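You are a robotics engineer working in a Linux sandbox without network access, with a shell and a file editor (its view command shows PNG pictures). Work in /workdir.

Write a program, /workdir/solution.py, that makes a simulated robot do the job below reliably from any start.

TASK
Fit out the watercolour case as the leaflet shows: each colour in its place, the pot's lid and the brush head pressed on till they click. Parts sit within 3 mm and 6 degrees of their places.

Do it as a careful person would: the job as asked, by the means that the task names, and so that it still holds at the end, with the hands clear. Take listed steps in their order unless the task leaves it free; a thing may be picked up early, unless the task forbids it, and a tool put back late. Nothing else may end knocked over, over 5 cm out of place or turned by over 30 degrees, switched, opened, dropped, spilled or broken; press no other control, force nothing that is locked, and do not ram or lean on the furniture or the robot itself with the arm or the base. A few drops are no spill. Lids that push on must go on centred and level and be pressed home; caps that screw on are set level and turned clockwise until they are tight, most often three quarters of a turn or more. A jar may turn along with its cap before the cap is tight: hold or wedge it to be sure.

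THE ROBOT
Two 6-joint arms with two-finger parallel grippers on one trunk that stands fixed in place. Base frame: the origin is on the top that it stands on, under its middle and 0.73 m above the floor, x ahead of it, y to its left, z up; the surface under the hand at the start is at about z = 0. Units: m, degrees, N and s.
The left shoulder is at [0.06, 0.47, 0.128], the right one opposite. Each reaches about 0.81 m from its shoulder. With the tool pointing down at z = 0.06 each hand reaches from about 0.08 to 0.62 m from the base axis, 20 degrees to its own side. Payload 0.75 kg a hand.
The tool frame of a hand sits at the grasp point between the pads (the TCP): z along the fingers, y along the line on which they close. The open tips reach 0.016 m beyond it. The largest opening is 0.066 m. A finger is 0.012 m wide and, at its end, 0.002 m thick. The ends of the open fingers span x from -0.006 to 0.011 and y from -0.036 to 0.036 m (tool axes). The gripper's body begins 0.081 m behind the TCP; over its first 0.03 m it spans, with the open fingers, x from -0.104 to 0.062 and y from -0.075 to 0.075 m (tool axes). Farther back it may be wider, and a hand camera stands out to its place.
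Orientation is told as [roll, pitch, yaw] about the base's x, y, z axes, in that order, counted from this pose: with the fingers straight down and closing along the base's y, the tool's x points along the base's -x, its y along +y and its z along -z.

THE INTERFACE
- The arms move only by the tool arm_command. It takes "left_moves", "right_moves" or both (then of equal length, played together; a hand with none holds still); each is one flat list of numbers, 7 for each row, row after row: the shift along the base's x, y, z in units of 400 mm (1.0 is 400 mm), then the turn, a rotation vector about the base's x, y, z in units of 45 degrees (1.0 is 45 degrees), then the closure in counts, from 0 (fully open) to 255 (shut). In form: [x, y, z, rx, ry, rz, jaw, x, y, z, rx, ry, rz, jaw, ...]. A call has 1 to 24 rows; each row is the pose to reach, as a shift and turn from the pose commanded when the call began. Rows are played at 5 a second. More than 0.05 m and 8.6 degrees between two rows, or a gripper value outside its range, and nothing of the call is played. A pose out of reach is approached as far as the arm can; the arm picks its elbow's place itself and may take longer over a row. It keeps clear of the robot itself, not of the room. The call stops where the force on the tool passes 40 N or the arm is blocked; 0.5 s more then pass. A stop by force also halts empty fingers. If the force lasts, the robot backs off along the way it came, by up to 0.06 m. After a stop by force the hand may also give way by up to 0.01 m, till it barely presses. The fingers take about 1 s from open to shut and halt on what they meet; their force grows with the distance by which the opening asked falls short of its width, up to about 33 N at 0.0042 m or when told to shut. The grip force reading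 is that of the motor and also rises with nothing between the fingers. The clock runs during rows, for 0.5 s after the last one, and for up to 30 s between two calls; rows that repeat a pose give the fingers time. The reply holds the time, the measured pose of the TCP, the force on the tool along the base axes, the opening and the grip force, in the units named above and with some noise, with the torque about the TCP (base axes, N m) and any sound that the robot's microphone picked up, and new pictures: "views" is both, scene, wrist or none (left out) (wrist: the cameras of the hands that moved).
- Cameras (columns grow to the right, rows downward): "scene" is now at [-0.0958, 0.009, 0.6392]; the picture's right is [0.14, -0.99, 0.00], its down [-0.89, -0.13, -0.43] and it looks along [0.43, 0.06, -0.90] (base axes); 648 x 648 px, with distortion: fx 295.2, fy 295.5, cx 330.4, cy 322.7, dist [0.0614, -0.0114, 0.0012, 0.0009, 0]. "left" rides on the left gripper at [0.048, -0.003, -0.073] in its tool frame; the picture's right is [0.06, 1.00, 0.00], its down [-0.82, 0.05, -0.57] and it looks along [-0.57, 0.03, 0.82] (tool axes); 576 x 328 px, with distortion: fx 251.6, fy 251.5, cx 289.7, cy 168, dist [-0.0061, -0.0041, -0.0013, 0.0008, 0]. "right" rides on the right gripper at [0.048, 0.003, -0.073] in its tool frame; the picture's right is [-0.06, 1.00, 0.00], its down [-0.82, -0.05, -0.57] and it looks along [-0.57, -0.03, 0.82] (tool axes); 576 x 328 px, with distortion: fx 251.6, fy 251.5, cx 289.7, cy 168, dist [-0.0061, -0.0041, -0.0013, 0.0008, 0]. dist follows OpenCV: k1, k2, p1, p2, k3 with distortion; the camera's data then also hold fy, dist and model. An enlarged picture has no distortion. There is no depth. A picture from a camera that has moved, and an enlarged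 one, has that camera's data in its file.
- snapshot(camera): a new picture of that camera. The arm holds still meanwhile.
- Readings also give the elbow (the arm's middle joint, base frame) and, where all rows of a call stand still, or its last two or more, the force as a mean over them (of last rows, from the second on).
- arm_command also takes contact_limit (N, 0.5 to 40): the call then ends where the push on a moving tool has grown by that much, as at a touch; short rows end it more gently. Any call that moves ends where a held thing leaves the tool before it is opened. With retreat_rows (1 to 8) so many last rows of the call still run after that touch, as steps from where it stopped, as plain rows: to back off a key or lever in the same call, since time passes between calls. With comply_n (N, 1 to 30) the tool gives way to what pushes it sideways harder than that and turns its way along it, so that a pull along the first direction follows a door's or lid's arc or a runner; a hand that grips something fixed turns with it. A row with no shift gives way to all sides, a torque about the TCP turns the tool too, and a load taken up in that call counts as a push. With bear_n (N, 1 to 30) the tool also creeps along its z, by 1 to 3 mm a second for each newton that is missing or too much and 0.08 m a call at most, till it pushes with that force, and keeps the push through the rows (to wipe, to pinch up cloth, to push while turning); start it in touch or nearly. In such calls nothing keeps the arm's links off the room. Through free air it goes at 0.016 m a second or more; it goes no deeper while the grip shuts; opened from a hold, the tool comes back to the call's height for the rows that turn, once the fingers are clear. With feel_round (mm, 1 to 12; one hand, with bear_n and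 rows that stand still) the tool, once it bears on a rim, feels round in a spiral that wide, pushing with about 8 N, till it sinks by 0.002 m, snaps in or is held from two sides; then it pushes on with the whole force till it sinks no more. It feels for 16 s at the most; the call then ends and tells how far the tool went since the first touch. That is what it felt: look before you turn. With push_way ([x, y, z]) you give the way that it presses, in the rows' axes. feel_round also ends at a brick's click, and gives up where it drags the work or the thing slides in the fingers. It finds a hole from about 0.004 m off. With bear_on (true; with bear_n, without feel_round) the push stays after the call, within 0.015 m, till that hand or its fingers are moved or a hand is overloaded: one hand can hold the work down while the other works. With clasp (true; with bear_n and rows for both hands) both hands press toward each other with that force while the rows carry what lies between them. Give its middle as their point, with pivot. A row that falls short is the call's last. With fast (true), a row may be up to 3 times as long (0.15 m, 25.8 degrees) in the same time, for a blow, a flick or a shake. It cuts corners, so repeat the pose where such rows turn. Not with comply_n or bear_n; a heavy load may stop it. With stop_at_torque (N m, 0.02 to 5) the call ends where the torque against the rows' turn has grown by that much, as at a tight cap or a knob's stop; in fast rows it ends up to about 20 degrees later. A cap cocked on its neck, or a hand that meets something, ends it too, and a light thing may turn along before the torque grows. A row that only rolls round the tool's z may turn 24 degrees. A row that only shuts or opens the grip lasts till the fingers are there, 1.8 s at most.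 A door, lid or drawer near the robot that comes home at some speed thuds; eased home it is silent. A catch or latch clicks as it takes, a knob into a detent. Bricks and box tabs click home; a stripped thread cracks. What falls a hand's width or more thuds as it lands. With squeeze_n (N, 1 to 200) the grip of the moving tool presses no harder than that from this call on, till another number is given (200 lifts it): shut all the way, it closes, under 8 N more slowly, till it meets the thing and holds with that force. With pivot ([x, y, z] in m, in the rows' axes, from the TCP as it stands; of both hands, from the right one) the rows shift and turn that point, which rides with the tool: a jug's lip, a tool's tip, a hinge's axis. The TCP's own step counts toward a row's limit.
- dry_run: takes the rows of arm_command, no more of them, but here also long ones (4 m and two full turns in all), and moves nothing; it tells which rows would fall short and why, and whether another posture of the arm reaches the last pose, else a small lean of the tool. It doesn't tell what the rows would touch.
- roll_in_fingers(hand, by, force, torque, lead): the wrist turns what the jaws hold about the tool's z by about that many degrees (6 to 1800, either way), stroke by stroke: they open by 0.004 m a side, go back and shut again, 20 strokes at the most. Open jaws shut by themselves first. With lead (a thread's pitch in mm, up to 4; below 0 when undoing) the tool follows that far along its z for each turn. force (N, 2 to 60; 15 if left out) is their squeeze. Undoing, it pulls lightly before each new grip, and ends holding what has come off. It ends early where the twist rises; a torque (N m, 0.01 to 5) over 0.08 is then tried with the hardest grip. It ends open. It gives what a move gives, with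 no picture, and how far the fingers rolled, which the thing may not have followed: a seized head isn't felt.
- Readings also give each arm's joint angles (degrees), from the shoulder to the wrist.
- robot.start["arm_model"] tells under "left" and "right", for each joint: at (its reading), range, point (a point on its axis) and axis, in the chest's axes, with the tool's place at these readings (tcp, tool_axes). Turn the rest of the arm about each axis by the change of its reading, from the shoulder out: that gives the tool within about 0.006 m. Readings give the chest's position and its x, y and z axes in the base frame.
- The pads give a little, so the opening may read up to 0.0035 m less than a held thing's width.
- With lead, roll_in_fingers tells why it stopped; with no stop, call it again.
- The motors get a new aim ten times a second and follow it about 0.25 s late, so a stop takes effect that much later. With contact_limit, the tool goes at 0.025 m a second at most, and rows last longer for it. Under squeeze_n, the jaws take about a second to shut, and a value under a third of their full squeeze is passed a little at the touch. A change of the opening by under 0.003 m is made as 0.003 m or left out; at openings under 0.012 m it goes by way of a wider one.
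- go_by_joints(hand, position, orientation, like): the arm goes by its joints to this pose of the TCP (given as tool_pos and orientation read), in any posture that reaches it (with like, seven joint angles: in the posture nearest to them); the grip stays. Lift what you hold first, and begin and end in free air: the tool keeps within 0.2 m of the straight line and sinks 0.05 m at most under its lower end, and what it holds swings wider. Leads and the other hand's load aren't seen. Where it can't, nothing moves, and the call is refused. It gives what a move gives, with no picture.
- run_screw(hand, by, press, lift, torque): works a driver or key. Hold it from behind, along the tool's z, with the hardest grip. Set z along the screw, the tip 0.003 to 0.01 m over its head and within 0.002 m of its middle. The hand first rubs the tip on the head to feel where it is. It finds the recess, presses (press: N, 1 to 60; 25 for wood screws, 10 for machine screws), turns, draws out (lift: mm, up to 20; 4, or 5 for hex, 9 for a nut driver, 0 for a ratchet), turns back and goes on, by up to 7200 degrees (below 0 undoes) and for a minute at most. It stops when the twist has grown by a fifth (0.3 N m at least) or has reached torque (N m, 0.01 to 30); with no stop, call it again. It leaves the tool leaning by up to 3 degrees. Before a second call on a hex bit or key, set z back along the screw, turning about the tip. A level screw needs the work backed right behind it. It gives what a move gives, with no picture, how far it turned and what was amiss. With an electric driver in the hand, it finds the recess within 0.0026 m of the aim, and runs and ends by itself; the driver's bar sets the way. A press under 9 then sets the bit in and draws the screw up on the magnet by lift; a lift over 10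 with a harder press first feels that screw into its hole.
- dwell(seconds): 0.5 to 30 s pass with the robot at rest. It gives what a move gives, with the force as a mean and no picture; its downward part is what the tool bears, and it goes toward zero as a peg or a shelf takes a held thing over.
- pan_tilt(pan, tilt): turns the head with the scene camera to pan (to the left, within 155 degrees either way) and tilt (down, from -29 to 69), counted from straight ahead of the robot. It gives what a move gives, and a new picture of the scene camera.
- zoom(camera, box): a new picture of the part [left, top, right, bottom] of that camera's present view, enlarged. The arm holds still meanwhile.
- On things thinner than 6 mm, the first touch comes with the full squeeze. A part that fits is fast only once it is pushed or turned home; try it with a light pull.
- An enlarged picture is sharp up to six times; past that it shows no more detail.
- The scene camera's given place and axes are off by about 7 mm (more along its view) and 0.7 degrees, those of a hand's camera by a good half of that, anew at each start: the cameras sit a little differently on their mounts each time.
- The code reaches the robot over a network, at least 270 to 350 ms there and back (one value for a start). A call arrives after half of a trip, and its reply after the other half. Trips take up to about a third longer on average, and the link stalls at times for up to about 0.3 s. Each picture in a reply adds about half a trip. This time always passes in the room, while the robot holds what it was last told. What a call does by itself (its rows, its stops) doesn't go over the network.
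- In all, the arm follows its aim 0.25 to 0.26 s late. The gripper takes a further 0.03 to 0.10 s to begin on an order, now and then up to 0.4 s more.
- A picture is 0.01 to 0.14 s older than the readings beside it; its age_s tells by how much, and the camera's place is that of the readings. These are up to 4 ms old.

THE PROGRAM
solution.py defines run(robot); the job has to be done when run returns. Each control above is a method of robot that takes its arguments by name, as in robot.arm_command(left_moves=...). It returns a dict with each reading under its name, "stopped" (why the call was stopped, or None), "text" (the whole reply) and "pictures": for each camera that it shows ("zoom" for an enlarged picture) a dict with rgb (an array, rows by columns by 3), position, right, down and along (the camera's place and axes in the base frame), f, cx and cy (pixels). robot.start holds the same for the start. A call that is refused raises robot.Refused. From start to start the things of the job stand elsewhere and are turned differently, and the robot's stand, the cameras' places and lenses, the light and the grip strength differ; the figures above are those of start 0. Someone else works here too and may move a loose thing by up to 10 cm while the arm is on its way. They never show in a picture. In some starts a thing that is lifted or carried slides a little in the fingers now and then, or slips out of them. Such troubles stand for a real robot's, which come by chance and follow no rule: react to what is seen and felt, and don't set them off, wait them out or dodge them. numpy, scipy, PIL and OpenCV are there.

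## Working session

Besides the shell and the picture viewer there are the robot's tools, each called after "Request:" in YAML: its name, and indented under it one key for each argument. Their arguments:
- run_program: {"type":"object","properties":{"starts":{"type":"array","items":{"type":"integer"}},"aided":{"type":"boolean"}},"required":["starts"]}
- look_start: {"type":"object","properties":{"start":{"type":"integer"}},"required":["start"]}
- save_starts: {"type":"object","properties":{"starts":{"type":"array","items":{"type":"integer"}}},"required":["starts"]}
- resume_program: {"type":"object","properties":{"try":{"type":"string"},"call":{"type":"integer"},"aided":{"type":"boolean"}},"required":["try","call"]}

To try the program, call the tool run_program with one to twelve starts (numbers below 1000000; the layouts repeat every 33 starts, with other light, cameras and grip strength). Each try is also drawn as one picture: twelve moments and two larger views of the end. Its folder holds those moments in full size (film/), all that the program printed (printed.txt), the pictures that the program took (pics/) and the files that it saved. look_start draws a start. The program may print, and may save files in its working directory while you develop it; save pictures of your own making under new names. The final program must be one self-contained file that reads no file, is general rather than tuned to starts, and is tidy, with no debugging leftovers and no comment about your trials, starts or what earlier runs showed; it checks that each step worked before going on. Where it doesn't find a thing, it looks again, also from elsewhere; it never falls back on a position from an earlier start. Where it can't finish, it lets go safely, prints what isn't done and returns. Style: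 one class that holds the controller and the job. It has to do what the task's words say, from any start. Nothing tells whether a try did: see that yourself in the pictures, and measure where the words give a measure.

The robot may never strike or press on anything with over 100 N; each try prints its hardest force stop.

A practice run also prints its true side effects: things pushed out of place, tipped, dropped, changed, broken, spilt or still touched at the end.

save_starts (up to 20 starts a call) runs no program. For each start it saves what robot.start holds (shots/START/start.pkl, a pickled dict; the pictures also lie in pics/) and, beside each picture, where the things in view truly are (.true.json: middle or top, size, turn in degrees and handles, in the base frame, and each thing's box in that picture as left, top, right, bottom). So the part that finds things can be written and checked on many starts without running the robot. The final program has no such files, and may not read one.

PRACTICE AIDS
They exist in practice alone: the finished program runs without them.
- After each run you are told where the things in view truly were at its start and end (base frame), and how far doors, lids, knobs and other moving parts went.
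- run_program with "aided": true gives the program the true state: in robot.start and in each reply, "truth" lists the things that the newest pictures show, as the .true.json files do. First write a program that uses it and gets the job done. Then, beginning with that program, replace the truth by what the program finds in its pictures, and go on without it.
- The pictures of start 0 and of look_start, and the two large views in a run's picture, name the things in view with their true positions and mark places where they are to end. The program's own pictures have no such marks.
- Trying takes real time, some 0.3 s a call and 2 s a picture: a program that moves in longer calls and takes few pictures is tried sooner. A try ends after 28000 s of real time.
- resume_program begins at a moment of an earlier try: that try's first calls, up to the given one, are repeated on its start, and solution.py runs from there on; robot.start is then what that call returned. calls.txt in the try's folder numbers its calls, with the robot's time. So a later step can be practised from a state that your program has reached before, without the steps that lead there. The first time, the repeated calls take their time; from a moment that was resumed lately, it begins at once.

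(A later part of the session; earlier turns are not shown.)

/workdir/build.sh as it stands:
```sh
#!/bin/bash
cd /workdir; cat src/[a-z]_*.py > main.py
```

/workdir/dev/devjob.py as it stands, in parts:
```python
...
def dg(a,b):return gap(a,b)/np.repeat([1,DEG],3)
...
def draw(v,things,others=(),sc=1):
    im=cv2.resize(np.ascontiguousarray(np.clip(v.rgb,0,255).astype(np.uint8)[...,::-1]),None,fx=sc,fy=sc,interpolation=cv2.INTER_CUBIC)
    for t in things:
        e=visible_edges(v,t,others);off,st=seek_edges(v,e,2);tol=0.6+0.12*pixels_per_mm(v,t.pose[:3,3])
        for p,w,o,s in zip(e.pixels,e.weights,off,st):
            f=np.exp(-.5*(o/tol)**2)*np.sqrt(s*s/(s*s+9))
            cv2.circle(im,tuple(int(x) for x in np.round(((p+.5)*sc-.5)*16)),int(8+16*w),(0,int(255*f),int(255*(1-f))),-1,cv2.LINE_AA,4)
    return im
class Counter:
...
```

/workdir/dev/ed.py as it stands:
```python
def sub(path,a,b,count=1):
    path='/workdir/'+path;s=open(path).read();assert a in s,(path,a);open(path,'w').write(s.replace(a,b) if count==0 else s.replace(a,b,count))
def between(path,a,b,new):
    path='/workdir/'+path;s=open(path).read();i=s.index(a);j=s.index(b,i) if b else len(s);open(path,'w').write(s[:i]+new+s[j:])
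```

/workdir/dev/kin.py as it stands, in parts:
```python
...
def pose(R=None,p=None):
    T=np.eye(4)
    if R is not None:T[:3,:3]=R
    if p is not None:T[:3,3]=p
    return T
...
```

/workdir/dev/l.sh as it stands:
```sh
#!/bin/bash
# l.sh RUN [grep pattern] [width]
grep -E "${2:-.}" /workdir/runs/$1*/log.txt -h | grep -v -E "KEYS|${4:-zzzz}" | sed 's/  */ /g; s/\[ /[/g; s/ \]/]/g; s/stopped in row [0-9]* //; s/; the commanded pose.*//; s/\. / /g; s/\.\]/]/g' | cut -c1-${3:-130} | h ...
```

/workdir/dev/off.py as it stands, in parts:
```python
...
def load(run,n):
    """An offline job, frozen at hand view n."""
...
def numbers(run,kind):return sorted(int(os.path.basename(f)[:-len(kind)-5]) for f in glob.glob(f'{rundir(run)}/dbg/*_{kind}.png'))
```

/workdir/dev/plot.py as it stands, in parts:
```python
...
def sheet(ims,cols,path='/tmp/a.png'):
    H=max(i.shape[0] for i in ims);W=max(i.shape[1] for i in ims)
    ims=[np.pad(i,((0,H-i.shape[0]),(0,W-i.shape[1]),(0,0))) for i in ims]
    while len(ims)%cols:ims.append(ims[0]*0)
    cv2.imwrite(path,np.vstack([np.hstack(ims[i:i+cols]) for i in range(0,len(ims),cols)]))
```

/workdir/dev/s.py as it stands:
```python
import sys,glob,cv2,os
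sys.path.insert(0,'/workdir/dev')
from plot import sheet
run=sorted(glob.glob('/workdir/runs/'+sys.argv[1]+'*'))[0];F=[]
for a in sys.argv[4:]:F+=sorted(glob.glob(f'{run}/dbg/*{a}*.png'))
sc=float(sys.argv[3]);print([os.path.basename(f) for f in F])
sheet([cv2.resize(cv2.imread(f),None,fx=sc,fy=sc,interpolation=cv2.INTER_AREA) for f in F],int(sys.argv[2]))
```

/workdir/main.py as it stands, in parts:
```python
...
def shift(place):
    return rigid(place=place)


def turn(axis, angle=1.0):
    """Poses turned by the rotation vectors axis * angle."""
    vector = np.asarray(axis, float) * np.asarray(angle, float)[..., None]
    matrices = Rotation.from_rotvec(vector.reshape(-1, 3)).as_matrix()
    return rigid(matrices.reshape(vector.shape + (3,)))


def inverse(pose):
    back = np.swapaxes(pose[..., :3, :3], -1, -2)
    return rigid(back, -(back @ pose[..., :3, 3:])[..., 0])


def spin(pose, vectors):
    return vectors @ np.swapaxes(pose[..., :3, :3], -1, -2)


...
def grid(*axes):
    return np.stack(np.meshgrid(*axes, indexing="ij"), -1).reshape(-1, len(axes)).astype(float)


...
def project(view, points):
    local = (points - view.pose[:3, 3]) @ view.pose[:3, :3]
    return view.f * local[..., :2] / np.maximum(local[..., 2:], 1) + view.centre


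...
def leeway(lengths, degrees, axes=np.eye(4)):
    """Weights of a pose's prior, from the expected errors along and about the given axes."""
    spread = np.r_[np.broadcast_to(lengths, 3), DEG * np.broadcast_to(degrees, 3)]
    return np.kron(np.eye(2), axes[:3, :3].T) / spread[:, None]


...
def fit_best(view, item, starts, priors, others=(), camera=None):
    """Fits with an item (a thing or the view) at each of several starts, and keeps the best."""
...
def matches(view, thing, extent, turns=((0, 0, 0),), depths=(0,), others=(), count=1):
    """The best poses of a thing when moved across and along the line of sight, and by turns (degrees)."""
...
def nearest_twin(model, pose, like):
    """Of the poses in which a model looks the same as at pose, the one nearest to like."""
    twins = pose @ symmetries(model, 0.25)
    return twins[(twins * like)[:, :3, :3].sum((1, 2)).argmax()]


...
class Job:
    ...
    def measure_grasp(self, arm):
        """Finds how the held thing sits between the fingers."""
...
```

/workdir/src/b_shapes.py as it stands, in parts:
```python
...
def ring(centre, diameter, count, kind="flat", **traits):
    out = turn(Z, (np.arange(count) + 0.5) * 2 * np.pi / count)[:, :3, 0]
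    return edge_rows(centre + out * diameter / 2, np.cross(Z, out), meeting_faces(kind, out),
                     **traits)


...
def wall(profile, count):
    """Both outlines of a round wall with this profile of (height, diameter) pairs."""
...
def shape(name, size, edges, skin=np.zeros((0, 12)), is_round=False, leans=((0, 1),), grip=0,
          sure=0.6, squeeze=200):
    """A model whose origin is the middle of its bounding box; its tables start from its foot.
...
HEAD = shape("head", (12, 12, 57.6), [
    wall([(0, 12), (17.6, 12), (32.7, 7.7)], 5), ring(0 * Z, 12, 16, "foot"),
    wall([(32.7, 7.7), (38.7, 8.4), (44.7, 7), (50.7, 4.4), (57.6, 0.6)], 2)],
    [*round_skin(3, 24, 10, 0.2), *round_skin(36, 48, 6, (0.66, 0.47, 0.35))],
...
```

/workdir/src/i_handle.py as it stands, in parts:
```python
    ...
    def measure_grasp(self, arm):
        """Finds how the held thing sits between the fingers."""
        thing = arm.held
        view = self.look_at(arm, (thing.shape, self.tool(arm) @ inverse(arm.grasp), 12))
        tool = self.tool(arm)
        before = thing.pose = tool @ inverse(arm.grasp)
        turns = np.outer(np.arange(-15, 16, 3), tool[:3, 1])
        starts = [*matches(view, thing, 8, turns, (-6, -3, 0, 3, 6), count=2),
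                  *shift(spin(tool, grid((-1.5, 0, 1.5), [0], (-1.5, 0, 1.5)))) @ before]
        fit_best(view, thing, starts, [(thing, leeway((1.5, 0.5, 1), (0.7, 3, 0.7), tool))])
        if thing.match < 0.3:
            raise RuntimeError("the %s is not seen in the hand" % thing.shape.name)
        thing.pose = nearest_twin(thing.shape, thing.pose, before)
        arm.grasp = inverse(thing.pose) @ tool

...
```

```bash
cd /workdir; for s in 2 3 4 7; do echo "--- $s"; dev/l.sh 028_start$s 'plunge|rub|CHECK|HEARD|TROUB|EXC|STOP|Error' 100 zzz 45| awk '{$2="";print}'; done
```

```text
--- 2
21  plunge False 7 h 5.2 [-1.1 1.3 -0.3 0.5 -0.5] -> [-0.5 2 11.8] f [-2 -3 4]
21  rub 2 [-0.4 0.7 10.2 0.1 0.1 0.2] f [-0 -0 5]
21  rub 2.80 [-0.7 0.1 9.6 -0.1 -0.1 0.2] f [3 4 9]
23  plunge True 5 h 1.8 [-0.4 -0.2 -0.1 0.2 0.6] -> [-0.6 -0.9 6.7] f [-3 -5 1]
25  CHECK pot True 0.83 [0.08 -0.5 0.28 -0.38 0.13 0.1]
30  plunge False 5 h 3.1 [0 -0.1 -0.6 0.4 -0.8] -> [-0.1 0.1 7] f [-2 -2 1]
30  rub 2 [-1.5 -0.4 1 -0.6 0.3 0.2] f [2 3 2]
30  HEARD snap
32  CHECK lid True 0.75 [0.15 0.3 -0.56 -0.08 0.41 -0]
37  plunge False 7 h 4.2 [0.2 0.6 0.2 0.2 0.8] -> [1.1 1.3 16.8] f [-4 -6 5]
37  rub 2 [0.7 -0.3 15.7 -0.2 -0.4 0.3] f [-1 -2 5]
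37  rub 2.80 [1.1 0.2 15.3 0 -0.3 0] f [1 0 7]
39  plunge True 8 h 2.7 [0.4 -0.6 0.6 -0.1 -0.2] -> [-0.2 0.1 14.3] f [-2 -3 2]
41  CHECK brush handle True 0.74 [0.25 0.59 -0.99 -0 0.15 0.06]
46  plunge True 5 h 3.8 [-0.1 0.2 -1.3 0.5 0.4] -> [-0.9 0.3 8.9] f [-5 -6 2]
46  HEARD snap
48  CHECK brush head True 0.71 [-0.21 -2.12 0.26 -1.43 0.74 0.08]
--- 3
21  plunge True 4 h 4.4 [0.1 -0.3 -0.5 0.5 -0] -> [0.1 -0.5 8.1] f [-2 -1 1]
23  CHECK pot True 0.85 [-0.07 -1.02 0.23 -0.27 0.54 0.11]
28  plunge False 7 h 2.9 [0.8 0.6 -0.9 -0.3 -1.2] -> [1.4 1.7 8.3] f [-6 -8 3]
28  rub 2 [0.7 0.9 8.8 0.1 -0.2 -0.2] f [3 6 9]
28  rub 2.80 [0.4 -0.4 8.3 -0 -0.2 -0.1] f [-1 0 6]
30  plunge False 8 h 5.6 [0.4 -0 -0.3 -0.9 -0.1] -> [0.8 -0.1 8.4] f [-6 -8 2]
30  rub 2 [0.3 -0.5 7.9 -0.1 -0.1 0.1] f [0 -2 6]
30  rub 2.80 [1.3 -0.5 8 0 -0.2 0] f [2 2 6]
30  rub 3.60 [1.9 -0.7 8 0 -0.4 0] f [1 2 7]
30  rub 4.40 [1.8 -1 7.7 0.1 -0.1 -0.2] f [2 2 5]
32  plunge False 8 h 4.4 [-0.2 -0.2 0.1 0.5 0.4] -> [0.4 0.6 8.4] f [-5 -7 2]
32  rub 2 [0.6 -0.4 7.5 -0.2 -0.4 0.2] f [5 7 9]
32  rub 2.80 [1.1 0 7.5 -0.1 -0.4 -0] f [2 4 8]
32  rub 3.60 [1.7 0.2 7.6 0.1 -0.6 0.1] f [3 3 8]
32  rub 4.40 [1.4 0.1 7.6 -0 -0.5 0.1] f [3 3 7]
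34  plunge False 4 h 3.8 [-0.3 -0.1 -0 -0 0.1] -> [-0 0 7.6] f [-3 -2 3]
34  rub 2 [0 -1 7.4 -0.3 -0.1 0] f [-4 -4 6]
34  rub 2.80 [0.6 -0.8 7 -0.2 -0.3 0.1] f [3 4 7]
34  rub 3.60 [-1.8 -0.6 2.3 -0.4 0.3 0.1] f [2 2 3]
34  HEARD snap
36  CHECK lid True 0.80 [0.78 -0 -0.04 -0.25 -0.16 0]
42  plunge False 5 h 3.5 [-0.1 0.2 -0.8 0.2 1.1] -> [0.5 1.2 17.6] f [-5 -7 6]
42  rub 2 [0 1.9 16.5 0.1 0.1 0.2] f [3 3 6]
42  rub 2.80 [-0.4 -0.2 13.2 -0.4 -0.1 0.2] f [1 2 2]
44  CHECK brush handle True 0.74 [0.46 0.24 -0.31 0.51 0.22 -0]
49  plunge True 7 h 5.6 [1.2 0.7 0 -0.1 0] -> [-0.1 -0.5 5.3] f [-2 -4 0]
51  CHECK brush head False 0.41 [-2.24 -4.67 -61.05 -1.64 0.82 -0.06]
57  plunge False 7 h 4.8 [-0.7 -0.1 -0.5 0.4 -1.1] -> [-0.4 -0.9 9.7] f [-1 -4 3]
57  rub 2 [-0.8 -0 7.1 -0.4 -0.2 0.4] f [2 5 6]
57  HEARD snap
59  CHECK brush head True 0.73 [-1.15 0.24 1.76 -1.05 0.41 0.08]
--- 4
21  plunge True 3 h 3.7 [-0 0.4 -0.1 0.4 0.6] -> [-0.3 -0.6 7.5] f [-5 -4 0]
23  CHECK pot True 0.86 [-0.68 -0.71 0.16 -0.22 0.16 0.01]
34  plunge True 7 h 3.6 [0.1 1 0.2 0.1 0.5] -> [0.2 0.7 12.6] f [-5 -5 0]
36  CHECK brush handle True 0.79 [0.1 0.18 -0.7 0.29 -0.08 -0.11]
41  plunge True 4 h 3.8 [-0 0.2 -0 0.5 2.1] -> [-1 0.2 8.7] f [-5 -5 1]
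41  HEARD snap
43  CHECK brush head True 0.77 [0.99 -1.58 1.65 -0.53 1.07 0.07]
--- 7
21  plunge True 2 h 4.9 [0.1 0 -0.2 0.4 0.6] -> [0.6 0.3 9.5] f [0 -1 2]
23  CHECK pot True 0.89 [-0.41 -0.35 0.12 -0.1 0.09 -0]
28  plunge False 7 h 6.0 [0.9 1.3 -0.4 -0.1 -0.1] -> [1 1.6 7.3] f [3 2 2]
28  rub 2 [0.8 -1.2 1.5 -0.4 0.2 -0] f [5 6 2]
28  HEARD snap
30  CHECK lid True 0.82 [0.21 -0.44 -0.14 0.47 -0.25 0.02]
35  plunge True 7 h 5.8 [-0.1 0.6 0.2 0.5 0.9] -> [0.7 -0.9 12.6] f [-2 -5 0]
37  CHECK brush handle True 0.79 [0.15 -0.1 -0.14 0.41 0.18 -0.09]
42  plunge False 7 h 5.1 [-0.4 0.3 -0.5 0.7 1.4] -> [0.2 1.9 11.5] f [-4 -6 2]
42  rub 2 [1.5 0.3 11 0.2 -0.3 -0] f [1 2 4]
42  rub 2.80 [0.3 1 10.8 0.4 -0 -0] f [-1 -0 5]
44  plunge True 6 h 4.8 [0 -0.1 -0 -0 -0.1] -> [0.6 0.7 9] f [-6 -8 0]
44  HEARD snap
46  CHECK brush head False 0.83 [0.28 -1.66 3.13 -1.09 0.44 -0.06]
51  plunge False 7 h 6.9 [0.7 1 -0.5 0.6 0.5] -> [3 4.7 17.8] f [-2 -6 10]
51  rub 2 [0.9 1 16 0.2 -0.3 0.2] f [2 4 13]
51  rub 2.80 [0 -0.7 15.7 0 0.1 0] f [-1 -3 11]
53  plunge False 5 h 4.4 [-0.1 -0.2 1.8 -1.9 1] -> [0.9 1.9 15.5] f [-2 -6 11]
53  rub 2 [-0.7 -1.1 13.7 -0.4 0.1 -0.1] f [-2 -6 10]
53  rub 2.80 [-0.6 -0.2 13.5 -0.1 -0.1 0.1] f [-1 -1 10]
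53  rub 3.60 [-0.5 0.3 13.3 -0.1 -0.2 0.2] f [-0 -1 10]
53  rub 4.40 [-0.6 0 12.7 -0.1 -0.1 0.3] f [0 2 10]
55  plunge False 7 h 2.8 [0.6 -1.3 3.1 -2.7 1] -> [1.2 1 13.5] f [-3 -8 9]
55  rub 2 [-1.1 0.7 11.4 -0 -0.1 0.3] f [2 6 10]
55  rub 2.80 [-0.5 0 11.3 -0.1 -0.2 0.3] f [-0 -1 10]
55  rub 3.60 [-2.1 0.5 10.7 -0.2 -0 0.4] f [-2 -2 11]
55  rub 4.40 [-1.7 1.9 10.6 0.2 -0.2 0.4] f [-0 0 11]
57  plunge False 4 h 1.1 [-0.3 0.1 0.9 -0.6 0.7] -> [0.4 2.2 11.5] f [0 -0 8]
57  rub 2 [-0.1 1.2 10.6 -0 -0.4 0.2] f [-0 2 10]
57  rub 2.80 [-1.4 0.9 10.3 -0 -0.1 0.3] f [-2 -5 9]
57  rub 3.60 [-1 2.2 10.4 0.2 -0.3 0.4] f [0 3 11]
57  rub 4.40 [-2.4 1.6 9.8 0.1 -0.1 0.3] f [-0 -1 11]
59  plunge False 6 h 1.4 [0.1 -0.3 0.2 -0.6 -0.5] -> [-0.3 0.5 10.5] f [-3 -8 5]
59  rub 2 [-1.2 0.4 10.6 -0.1 -0.1 0.3] f [1 1 8]
59  rub 2.80 [-2.9 -0.7 9.6 -0.4 0.2 0.2] f [-3 -6 4]
59  rub 3.60 [-1.4 0.6 9.9 0 -0.2 0.2] f [-1 -2 9]
59  rub 4.40 [-1.8 0.3 9.4 -0.2 -0.1 0.3] f [0 0 7]
61  plunge False 8 h 3.0 [1 1.7 1.5 -1.4 0.1] -> [1.6 2.7 9.6] f [-2 -5 4]
61  rub 2 [-2.3 -0.1 8.7 -0.1 0.2 0.3] f [-2 -4 5]
63  CHECK brush head False 0.42 [-9.57 -6.18 -55.73 -2.41 -0.64 -0.04]
69  plunge False 7 h 6.2 [0.2 0.7 -0.2 -0.1 0.6] -> [2.5 3.2 16.8] f [-2 -6 10]
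69  rub 2 [2.3 0.1 15.2 -0.1 -0.3 0.2] f [0 -0 8]
69  rub 2.80 [2.1 0.5 15 -0.2 -0.5 0.3] f [-0 1 9]
71  plunge False 5 h 4.5 [0 -0.3 -0.3 0.3 0.2] -> [1.9 0.9 15.1] f [-1 -4 12]
71  rub 2 [-0.5 -2.7 3.6 -1 0.6 -0.5] f [1 0 3]
```

```bash
cd /workdir; dev/l.sh 028_start4 . 110 ' reg | grasp ' | sed -n 10,26p;  dev/l.sh 028_start3 . 110 zzz 200| awk '$1>=44 && $1<=52'; cd dev; python3 s.py 028_start3 3 0.7 045_ 046_ 047_ 049_ 050_ 051_
```

```text
23 202s state 81
23 202s == plan lid right final 2.92 lean [6 15] [190 -305 13] [416 -62 71]
24 208s refind 0.67 [1.04 1.67 0.61 1.95 7.07 0.78]
24 208s state 84
24 208s == plan lid right final 2.80 lean [3 15] [191 -304 13] [416 -62 71]
25 213s refind 0.82 [-0.12 -0.6 0.31 -9.6 -4.11 -2.42]
25 213s state 87
25 213s == plan lid right final 2.61 lean [7 15] [191 -304 13] [416 -62 71]
26 222s refind 0.62 [0.05 -0.38 -1.13 7.22 -2.23 2.54]
26 222s state 91
26 222s == plan lid right final 2.93 lean [6 15] [191 -305 12] [416 -62 71]
27 231s refind 0.71 [-0.23 0.41 1.03 -4.26 5.52 -1.55]
27 231s state 95
27 231s == plan lid right final 2.57 lean [4 15] [190 -304 13] [416 -62 71]
28 240s refind 0.54 [0.24 -0.38 -0.67 4.31 -5.64 1.52]
28 240s state 99
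28 240s == plan lid right final 2.93 lean [6 15] [191 -305 13] [416 -62 71]
44 414s CHECK brush handle True 0.74 [0.46 0.24 -0.31 0.51 0.22 -0]
44 414s state 190
44 414s == plan brush head right final 3.37 lean [22 22] [254 -337 41] [318 -62 119]
45 419s refind 0.93 [1.79 1.76 -0.04 0.55 -0.06 -0.03]
45 434s took 11.00 12.00
46 438s grasp 0.46 [-7.57 -1.86 1.58 -0.84 -15.76 0.22]
47 438s reg 0.61 0.65 [-0.49 0.65 0.68 0.06 -0.02 0.13] base [0.05 -0.3 0]
48 444s grasp 0.46 [0.28 0.15 -0.18 -0.24 1.2 0.03]
49 444s reg 0.56 0.36 [-0.28 0.43 0.24 0.11 0.01 0.07] base [-0.14 0.38 0]
49 456s plunge True 7 h 5.6 [1.2 0.7 0 -0.1 0] -> [-0.1 -0.5 5.3] f [-2 -4 0]
49 458s lower 4.00 [0.12 -0.17 5.27 -0] -> [-0.28 0.12 3.85 -0.34 0.31 -0.13] f [7 8 1]
49 459s lower 0.00 [-0.28 0.12 3.85 -0.13] -> [-0.31 0.04 0.3 -0.1 0.16 -0.15] f [6 8 0]
49 461s p [-0.5 -2.8 -6.9 -1.1 0.5 -0.2] [0 -0 2]
49 462s p [-2.2 -4.4 -18.1 -1.7 0.8 -0.1] [1 1 3]
49 464s p [-4.1 -6.9 -33.7 -2.3 1.2 -0.3] [2 1 2]
49 465s p [-4.9 -8.3 -52.4 -2.9 1.5 0.1] [0 0 5]
49 466s p [-5.9 -6.4 -54.6 -1.6 1.2 -0.1] [-5 -5 25]
49 468s p [-5.6 -5.6 -55.2 -1.4 0.9 0.3] [-3 -3 28]
49 469s p [-5.3 -5.4 -57.3 -1.1 0.7 0.3] [1 1 32]
49 471s p [-4.9 -5.6 -58.6 -1.2 0.6 0.3] [-1 -2 29]
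49 472s p [-4.9 -6.1 -61 -1.5 0.6 0.4] [0 -0 37]
50 480s reg 0.65 0.58 [-0.41 0.13 0.21 0.14 0.02 0.05] base [-0.27 -0.65 -0]
51 480s CHECK brush head False 0.41 [-2.24 -4.67 -61.05 -1.64 0.82 -0.06]
51 480s state 233
51 480s == plan brush head right final 7.28 lean [21 22] [316 -67 58] [318 -62 119]
52 486s refind 0.77 [-0.73 -15.38 7.63 1.69 -1.29 -0.09]
52 486s state 236
52 486s == plan brush head right final 2.95 lean [23 22] [315 -82 66] [318 -62 119]
['045_refind.png', '046_grasp.png', '047_register.png', '049_register.png', '050_register.png', '051_check.png']
```

View /tmp/a.png

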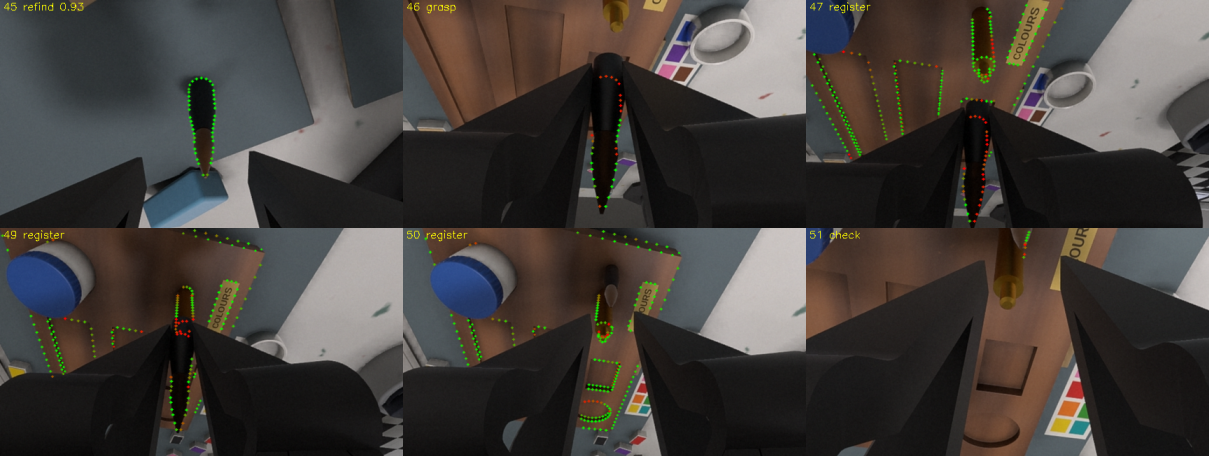

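```bash
cd /workdir/dev; cat > gr.py <<'E'
from off import *
import re
def runs(pat):return [os.path.basename(d) for d in sorted(glob.glob('/workdir/runs/'+pat+'*'))]
ims=[];name=sys.argv[2]
for run in sum([runs(p) for p in sys.argv[1].split(',')],[]):
    last=None
    for n in numbers(run,'grasp'):
        J=load(run,n)
        if J.p['held']!=name or (last==n-2 and len(sys.argv)<4):last=n;continue
        last=n;arm=J.arm;b=inverse(arm.grasp);arm.mount=inverse(J.p['tool'])@J.p['pose']
        try:J.measure_grasp(arm)
        except RuntimeError as e:print(e)
        print(run,n,'%.2f'%arm.held.match,dg(inverse(arm.grasp),b))
        v=J.view;v.rgb=255*(v.rgb/255)**.55;v.rgb[v.free==0]*=[1,.85,1];c=project(v,arm.held.pose[:3,3])[0].astype(int).clip(150,426)
        ims.append(draw(v,[arm.held])[:,c-150:c+150])
sheet(ims[:10],5)
E
python3 gr.py 028 head
```

```text
028_start2 43 0.79 [-1.56  0.64 -0.51  1.71  1.26 -0.76]
028_start3 46 0.46 [ -7.57  -1.86   1.58  -0.84 -15.76   0.22]
028_start3 54 0.82 [-1.15  0.22 -0.72  0.61  0.19 -0.25]
028_start4 38 0.85 [ 0.71  0.48 -0.83  1.25  1.36 -0.54]
028_start7 39 0.87 [-0.27  0.01 -0.43  0.21  0.4  -0.09]
028_start7 48 0.87 [ 0.13  0.19 -0.77  0.6   1.82 -0.27]
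028_start7 66 0.74 [ 3.2  -0.17 -1.31 -0.31 -0.42  0.38]
028_start7 73 0.87 [ 0.7  -0.22 -1.93 -0.39  0.67  0.17]
```

View /tmp/a.png

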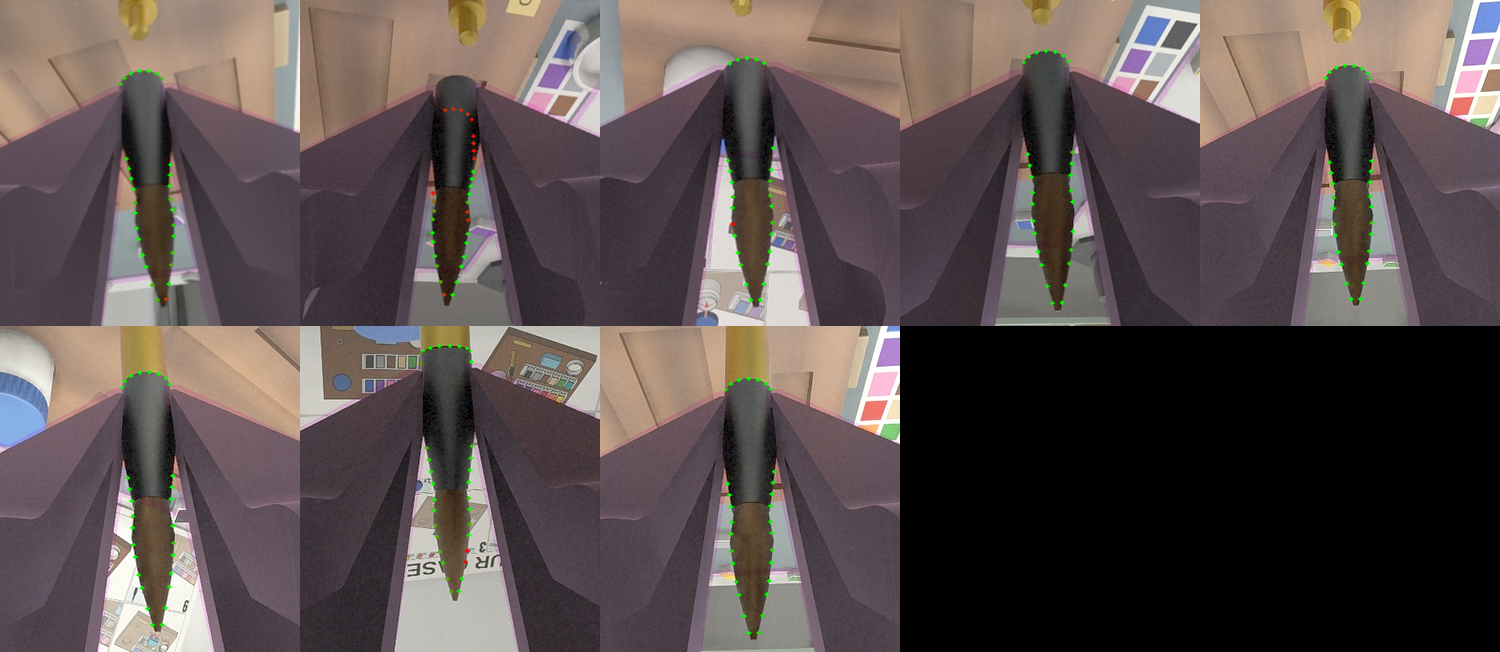

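```bash
cd /workdir/dev; cat > gr2.py <<'E'
from off import *
import collections
def runs(pat):return [os.path.basename(d) for d in sorted(glob.glob('/workdir/runs/'+pat+'*'))]
R=collections.defaultdict(list);rng=np.random.default_rng(0);t0=time.time();cnt=0
for run in sum([runs(p) for p in sys.argv[1].split(',')],[]):
    seen=collections.Counter()
    for n in numbers(run,'grasp'):
        J=load(run,n);name=J.p['held'];seen[name]+=1
        if seen[name] not in(1,3) or (len(sys.argv)>2 and name not in sys.argv[2]):continue
        arm=J.arm;b=inverse(arm.grasp);arm.mount=inverse(J.p['tool'])@J.p['pose'];F=shift(-arm.held.shape.half[2]*Z)
        try:J.measure_grasp(arm)
        except RuntimeError:continue
        ref=inverse(arm.grasp);m=arm.held.match
        for k in range(5):
            amp=[.2,.3,1,1,1][k]
            arm.grasp=inverse(shift(amp*rng.uniform(-1,1,3)*[4,.7,5])@turn(amp*rng.uniform(-1,1,3)*[1.5,9,1],DEG)@ref)
            try:J.measure_grasp(arm);e=gap(nearest_twin(arm.held.shape,inverse(arm.grasp),ref)@F,ref@F)
            except RuntimeError:e=np.full(6,9.)
            cnt+=1;R[name].append([amp,np.linalg.norm(e[:3]),np.linalg.norm(e[3:])/DEG,m,arm.held.match])
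for name,r in R.items():
    r=np.array(r);s=r[:,0]<1;bad=r[:,1]>2.5
    print(name,len(r),'ref match %.2f..%.2f'%(r[:,3].min(),np.median(r[:,3])),'small: med %.2f bad %d'%(np.median(r[s,1]),bad[s].sum()),'big: med %.2f/%.1f bad %d'%(np.median(r[~s,1]),np.median(r[~s,2]),bad[~s].sum()),'bad match',np.sort(r[bad,4])[::-1][:5])
print((time.time()-t0)/cnt)
E
python3 gr2.py 028,025,024,023
```

```text
pot 55 ref match 0.72..0.80 small: med 0.05 bad 0 big: med 0.09/0.1 bad 1 bad match [0.46]
lid 30 ref match 0.69..0.74 small: med 0.19 bad 0 big: med 0.45/1.5 bad 0 bad match []
handle 25 ref match 0.71..0.74 small: med 0.50 bad 0 big: med 1.79/1.4 bad 4 bad match [0.67 0.62 0.59 0.58]
head 30 ref match 0.46..0.83 small: med 0.25 bad 0 big: med 0.53/4.1 bad 2 bad match [0.81 0.4 ]
block 40 ref match 0.41..0.46 small: med 0.21 bad 0 big: med 2.10/4.7 bad 8 bad match [0.59 0.52 0.49 0.48 0.45]
carrier 40 ref match 0.57..0.65 small: med 0.10 bad 0 big: med 0.38/1.0 bad 2 bad match [0.53 0.52]
pan 40 ref match 0.75..0.77 small: med 0.10 bad 0 big: med 0.39/1.0 bad 0 bad match []
dish 10 ref match 0.61..0.62 small: med 0.17 bad 0 big: med 1.24/0.6 bad 2 bad match [0.56 0.4 ]
0.08488310796243173
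```

```bash
cd /workdir; cat > /tmp/p.py <<'E'
import sys;sys.path.insert(0,'/workdir/dev')
from ed import *
sub('src/b_shapes.py','''ring(0 * Z, 12, 16, "foot"),
    wall([(32.7''','''ring(0 * Z, 12, 24, "foot"),
    ring(32.5 * Z, 7.8, 12, "foot"), wall([(32.7''')
between('src/i_handle.py','        turns = np.outer(np.arange(-15','        if thing.match < 0.3','''        for extent, roll, pitch, depth in ((8, 2, 15, 6), (3, 1.5, 5, 3)):
            turns = spin(tool, grid((-roll, 0, roll), np.linspace(-pitch, pitch, 9), [0]))
            starts = [*matches(view, thing, extent, turns, np.linspace(-depth, depth, 5), count=3),
                      *shift(spin(tool, grid((-1.5, 1.5), [0], (-1.5, 1.5)))) @ thing.pose, thing.pose]
            fit_best(view, thing, starts, [(thing, leeway((1.5, 0.5, 1), (0.7, 3, 0.7), tool))])
            if thing.match > 0.55 and np.linalg.norm((thing.pose - before)[:3, 3]) < 2:
                break
''')
E
python3 /tmp/p.py; ./build.sh; cd dev; python3 gr2.py 028,025,024,023
```

```text
pot 55 ref match 0.71..0.80 small: med 0.05 bad 0 big: med 0.05/0.1 bad 0 bad match []
lid 30 ref match 0.69..0.73 small: med 0.16 bad 0 big: med 0.29/1.3 bad 0 bad match []
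handle 25 ref match 0.71..0.74 small: med 0.38 bad 0 big: med 0.84/0.7 bad 4 bad match [0.67 0.62 0.6  0.52]
head 30 ref match 0.76..0.79 small: med 0.22 bad 0 big: med 0.46/1.1 bad 0 bad match []
block 40 ref match 0.41..0.45 small: med 0.48 bad 0 big: med 1.77/4.0 bad 8 bad match [0.58 0.55 0.54 0.5  0.49]
carrier 40 ref match 0.57..0.65 small: med 0.10 bad 0 big: med 0.20/0.8 bad 0 bad match []
pan 40 ref match 0.75..0.78 small: med 0.10 bad 0 big: med 0.38/4.3 bad 2 bad match [0.63 0.61]
dish 10 ref match 0.61..0.62 small: med 0.33 bad 0 big: med 0.30/0.1 bad 0 bad match []
0.08644949948346173
```

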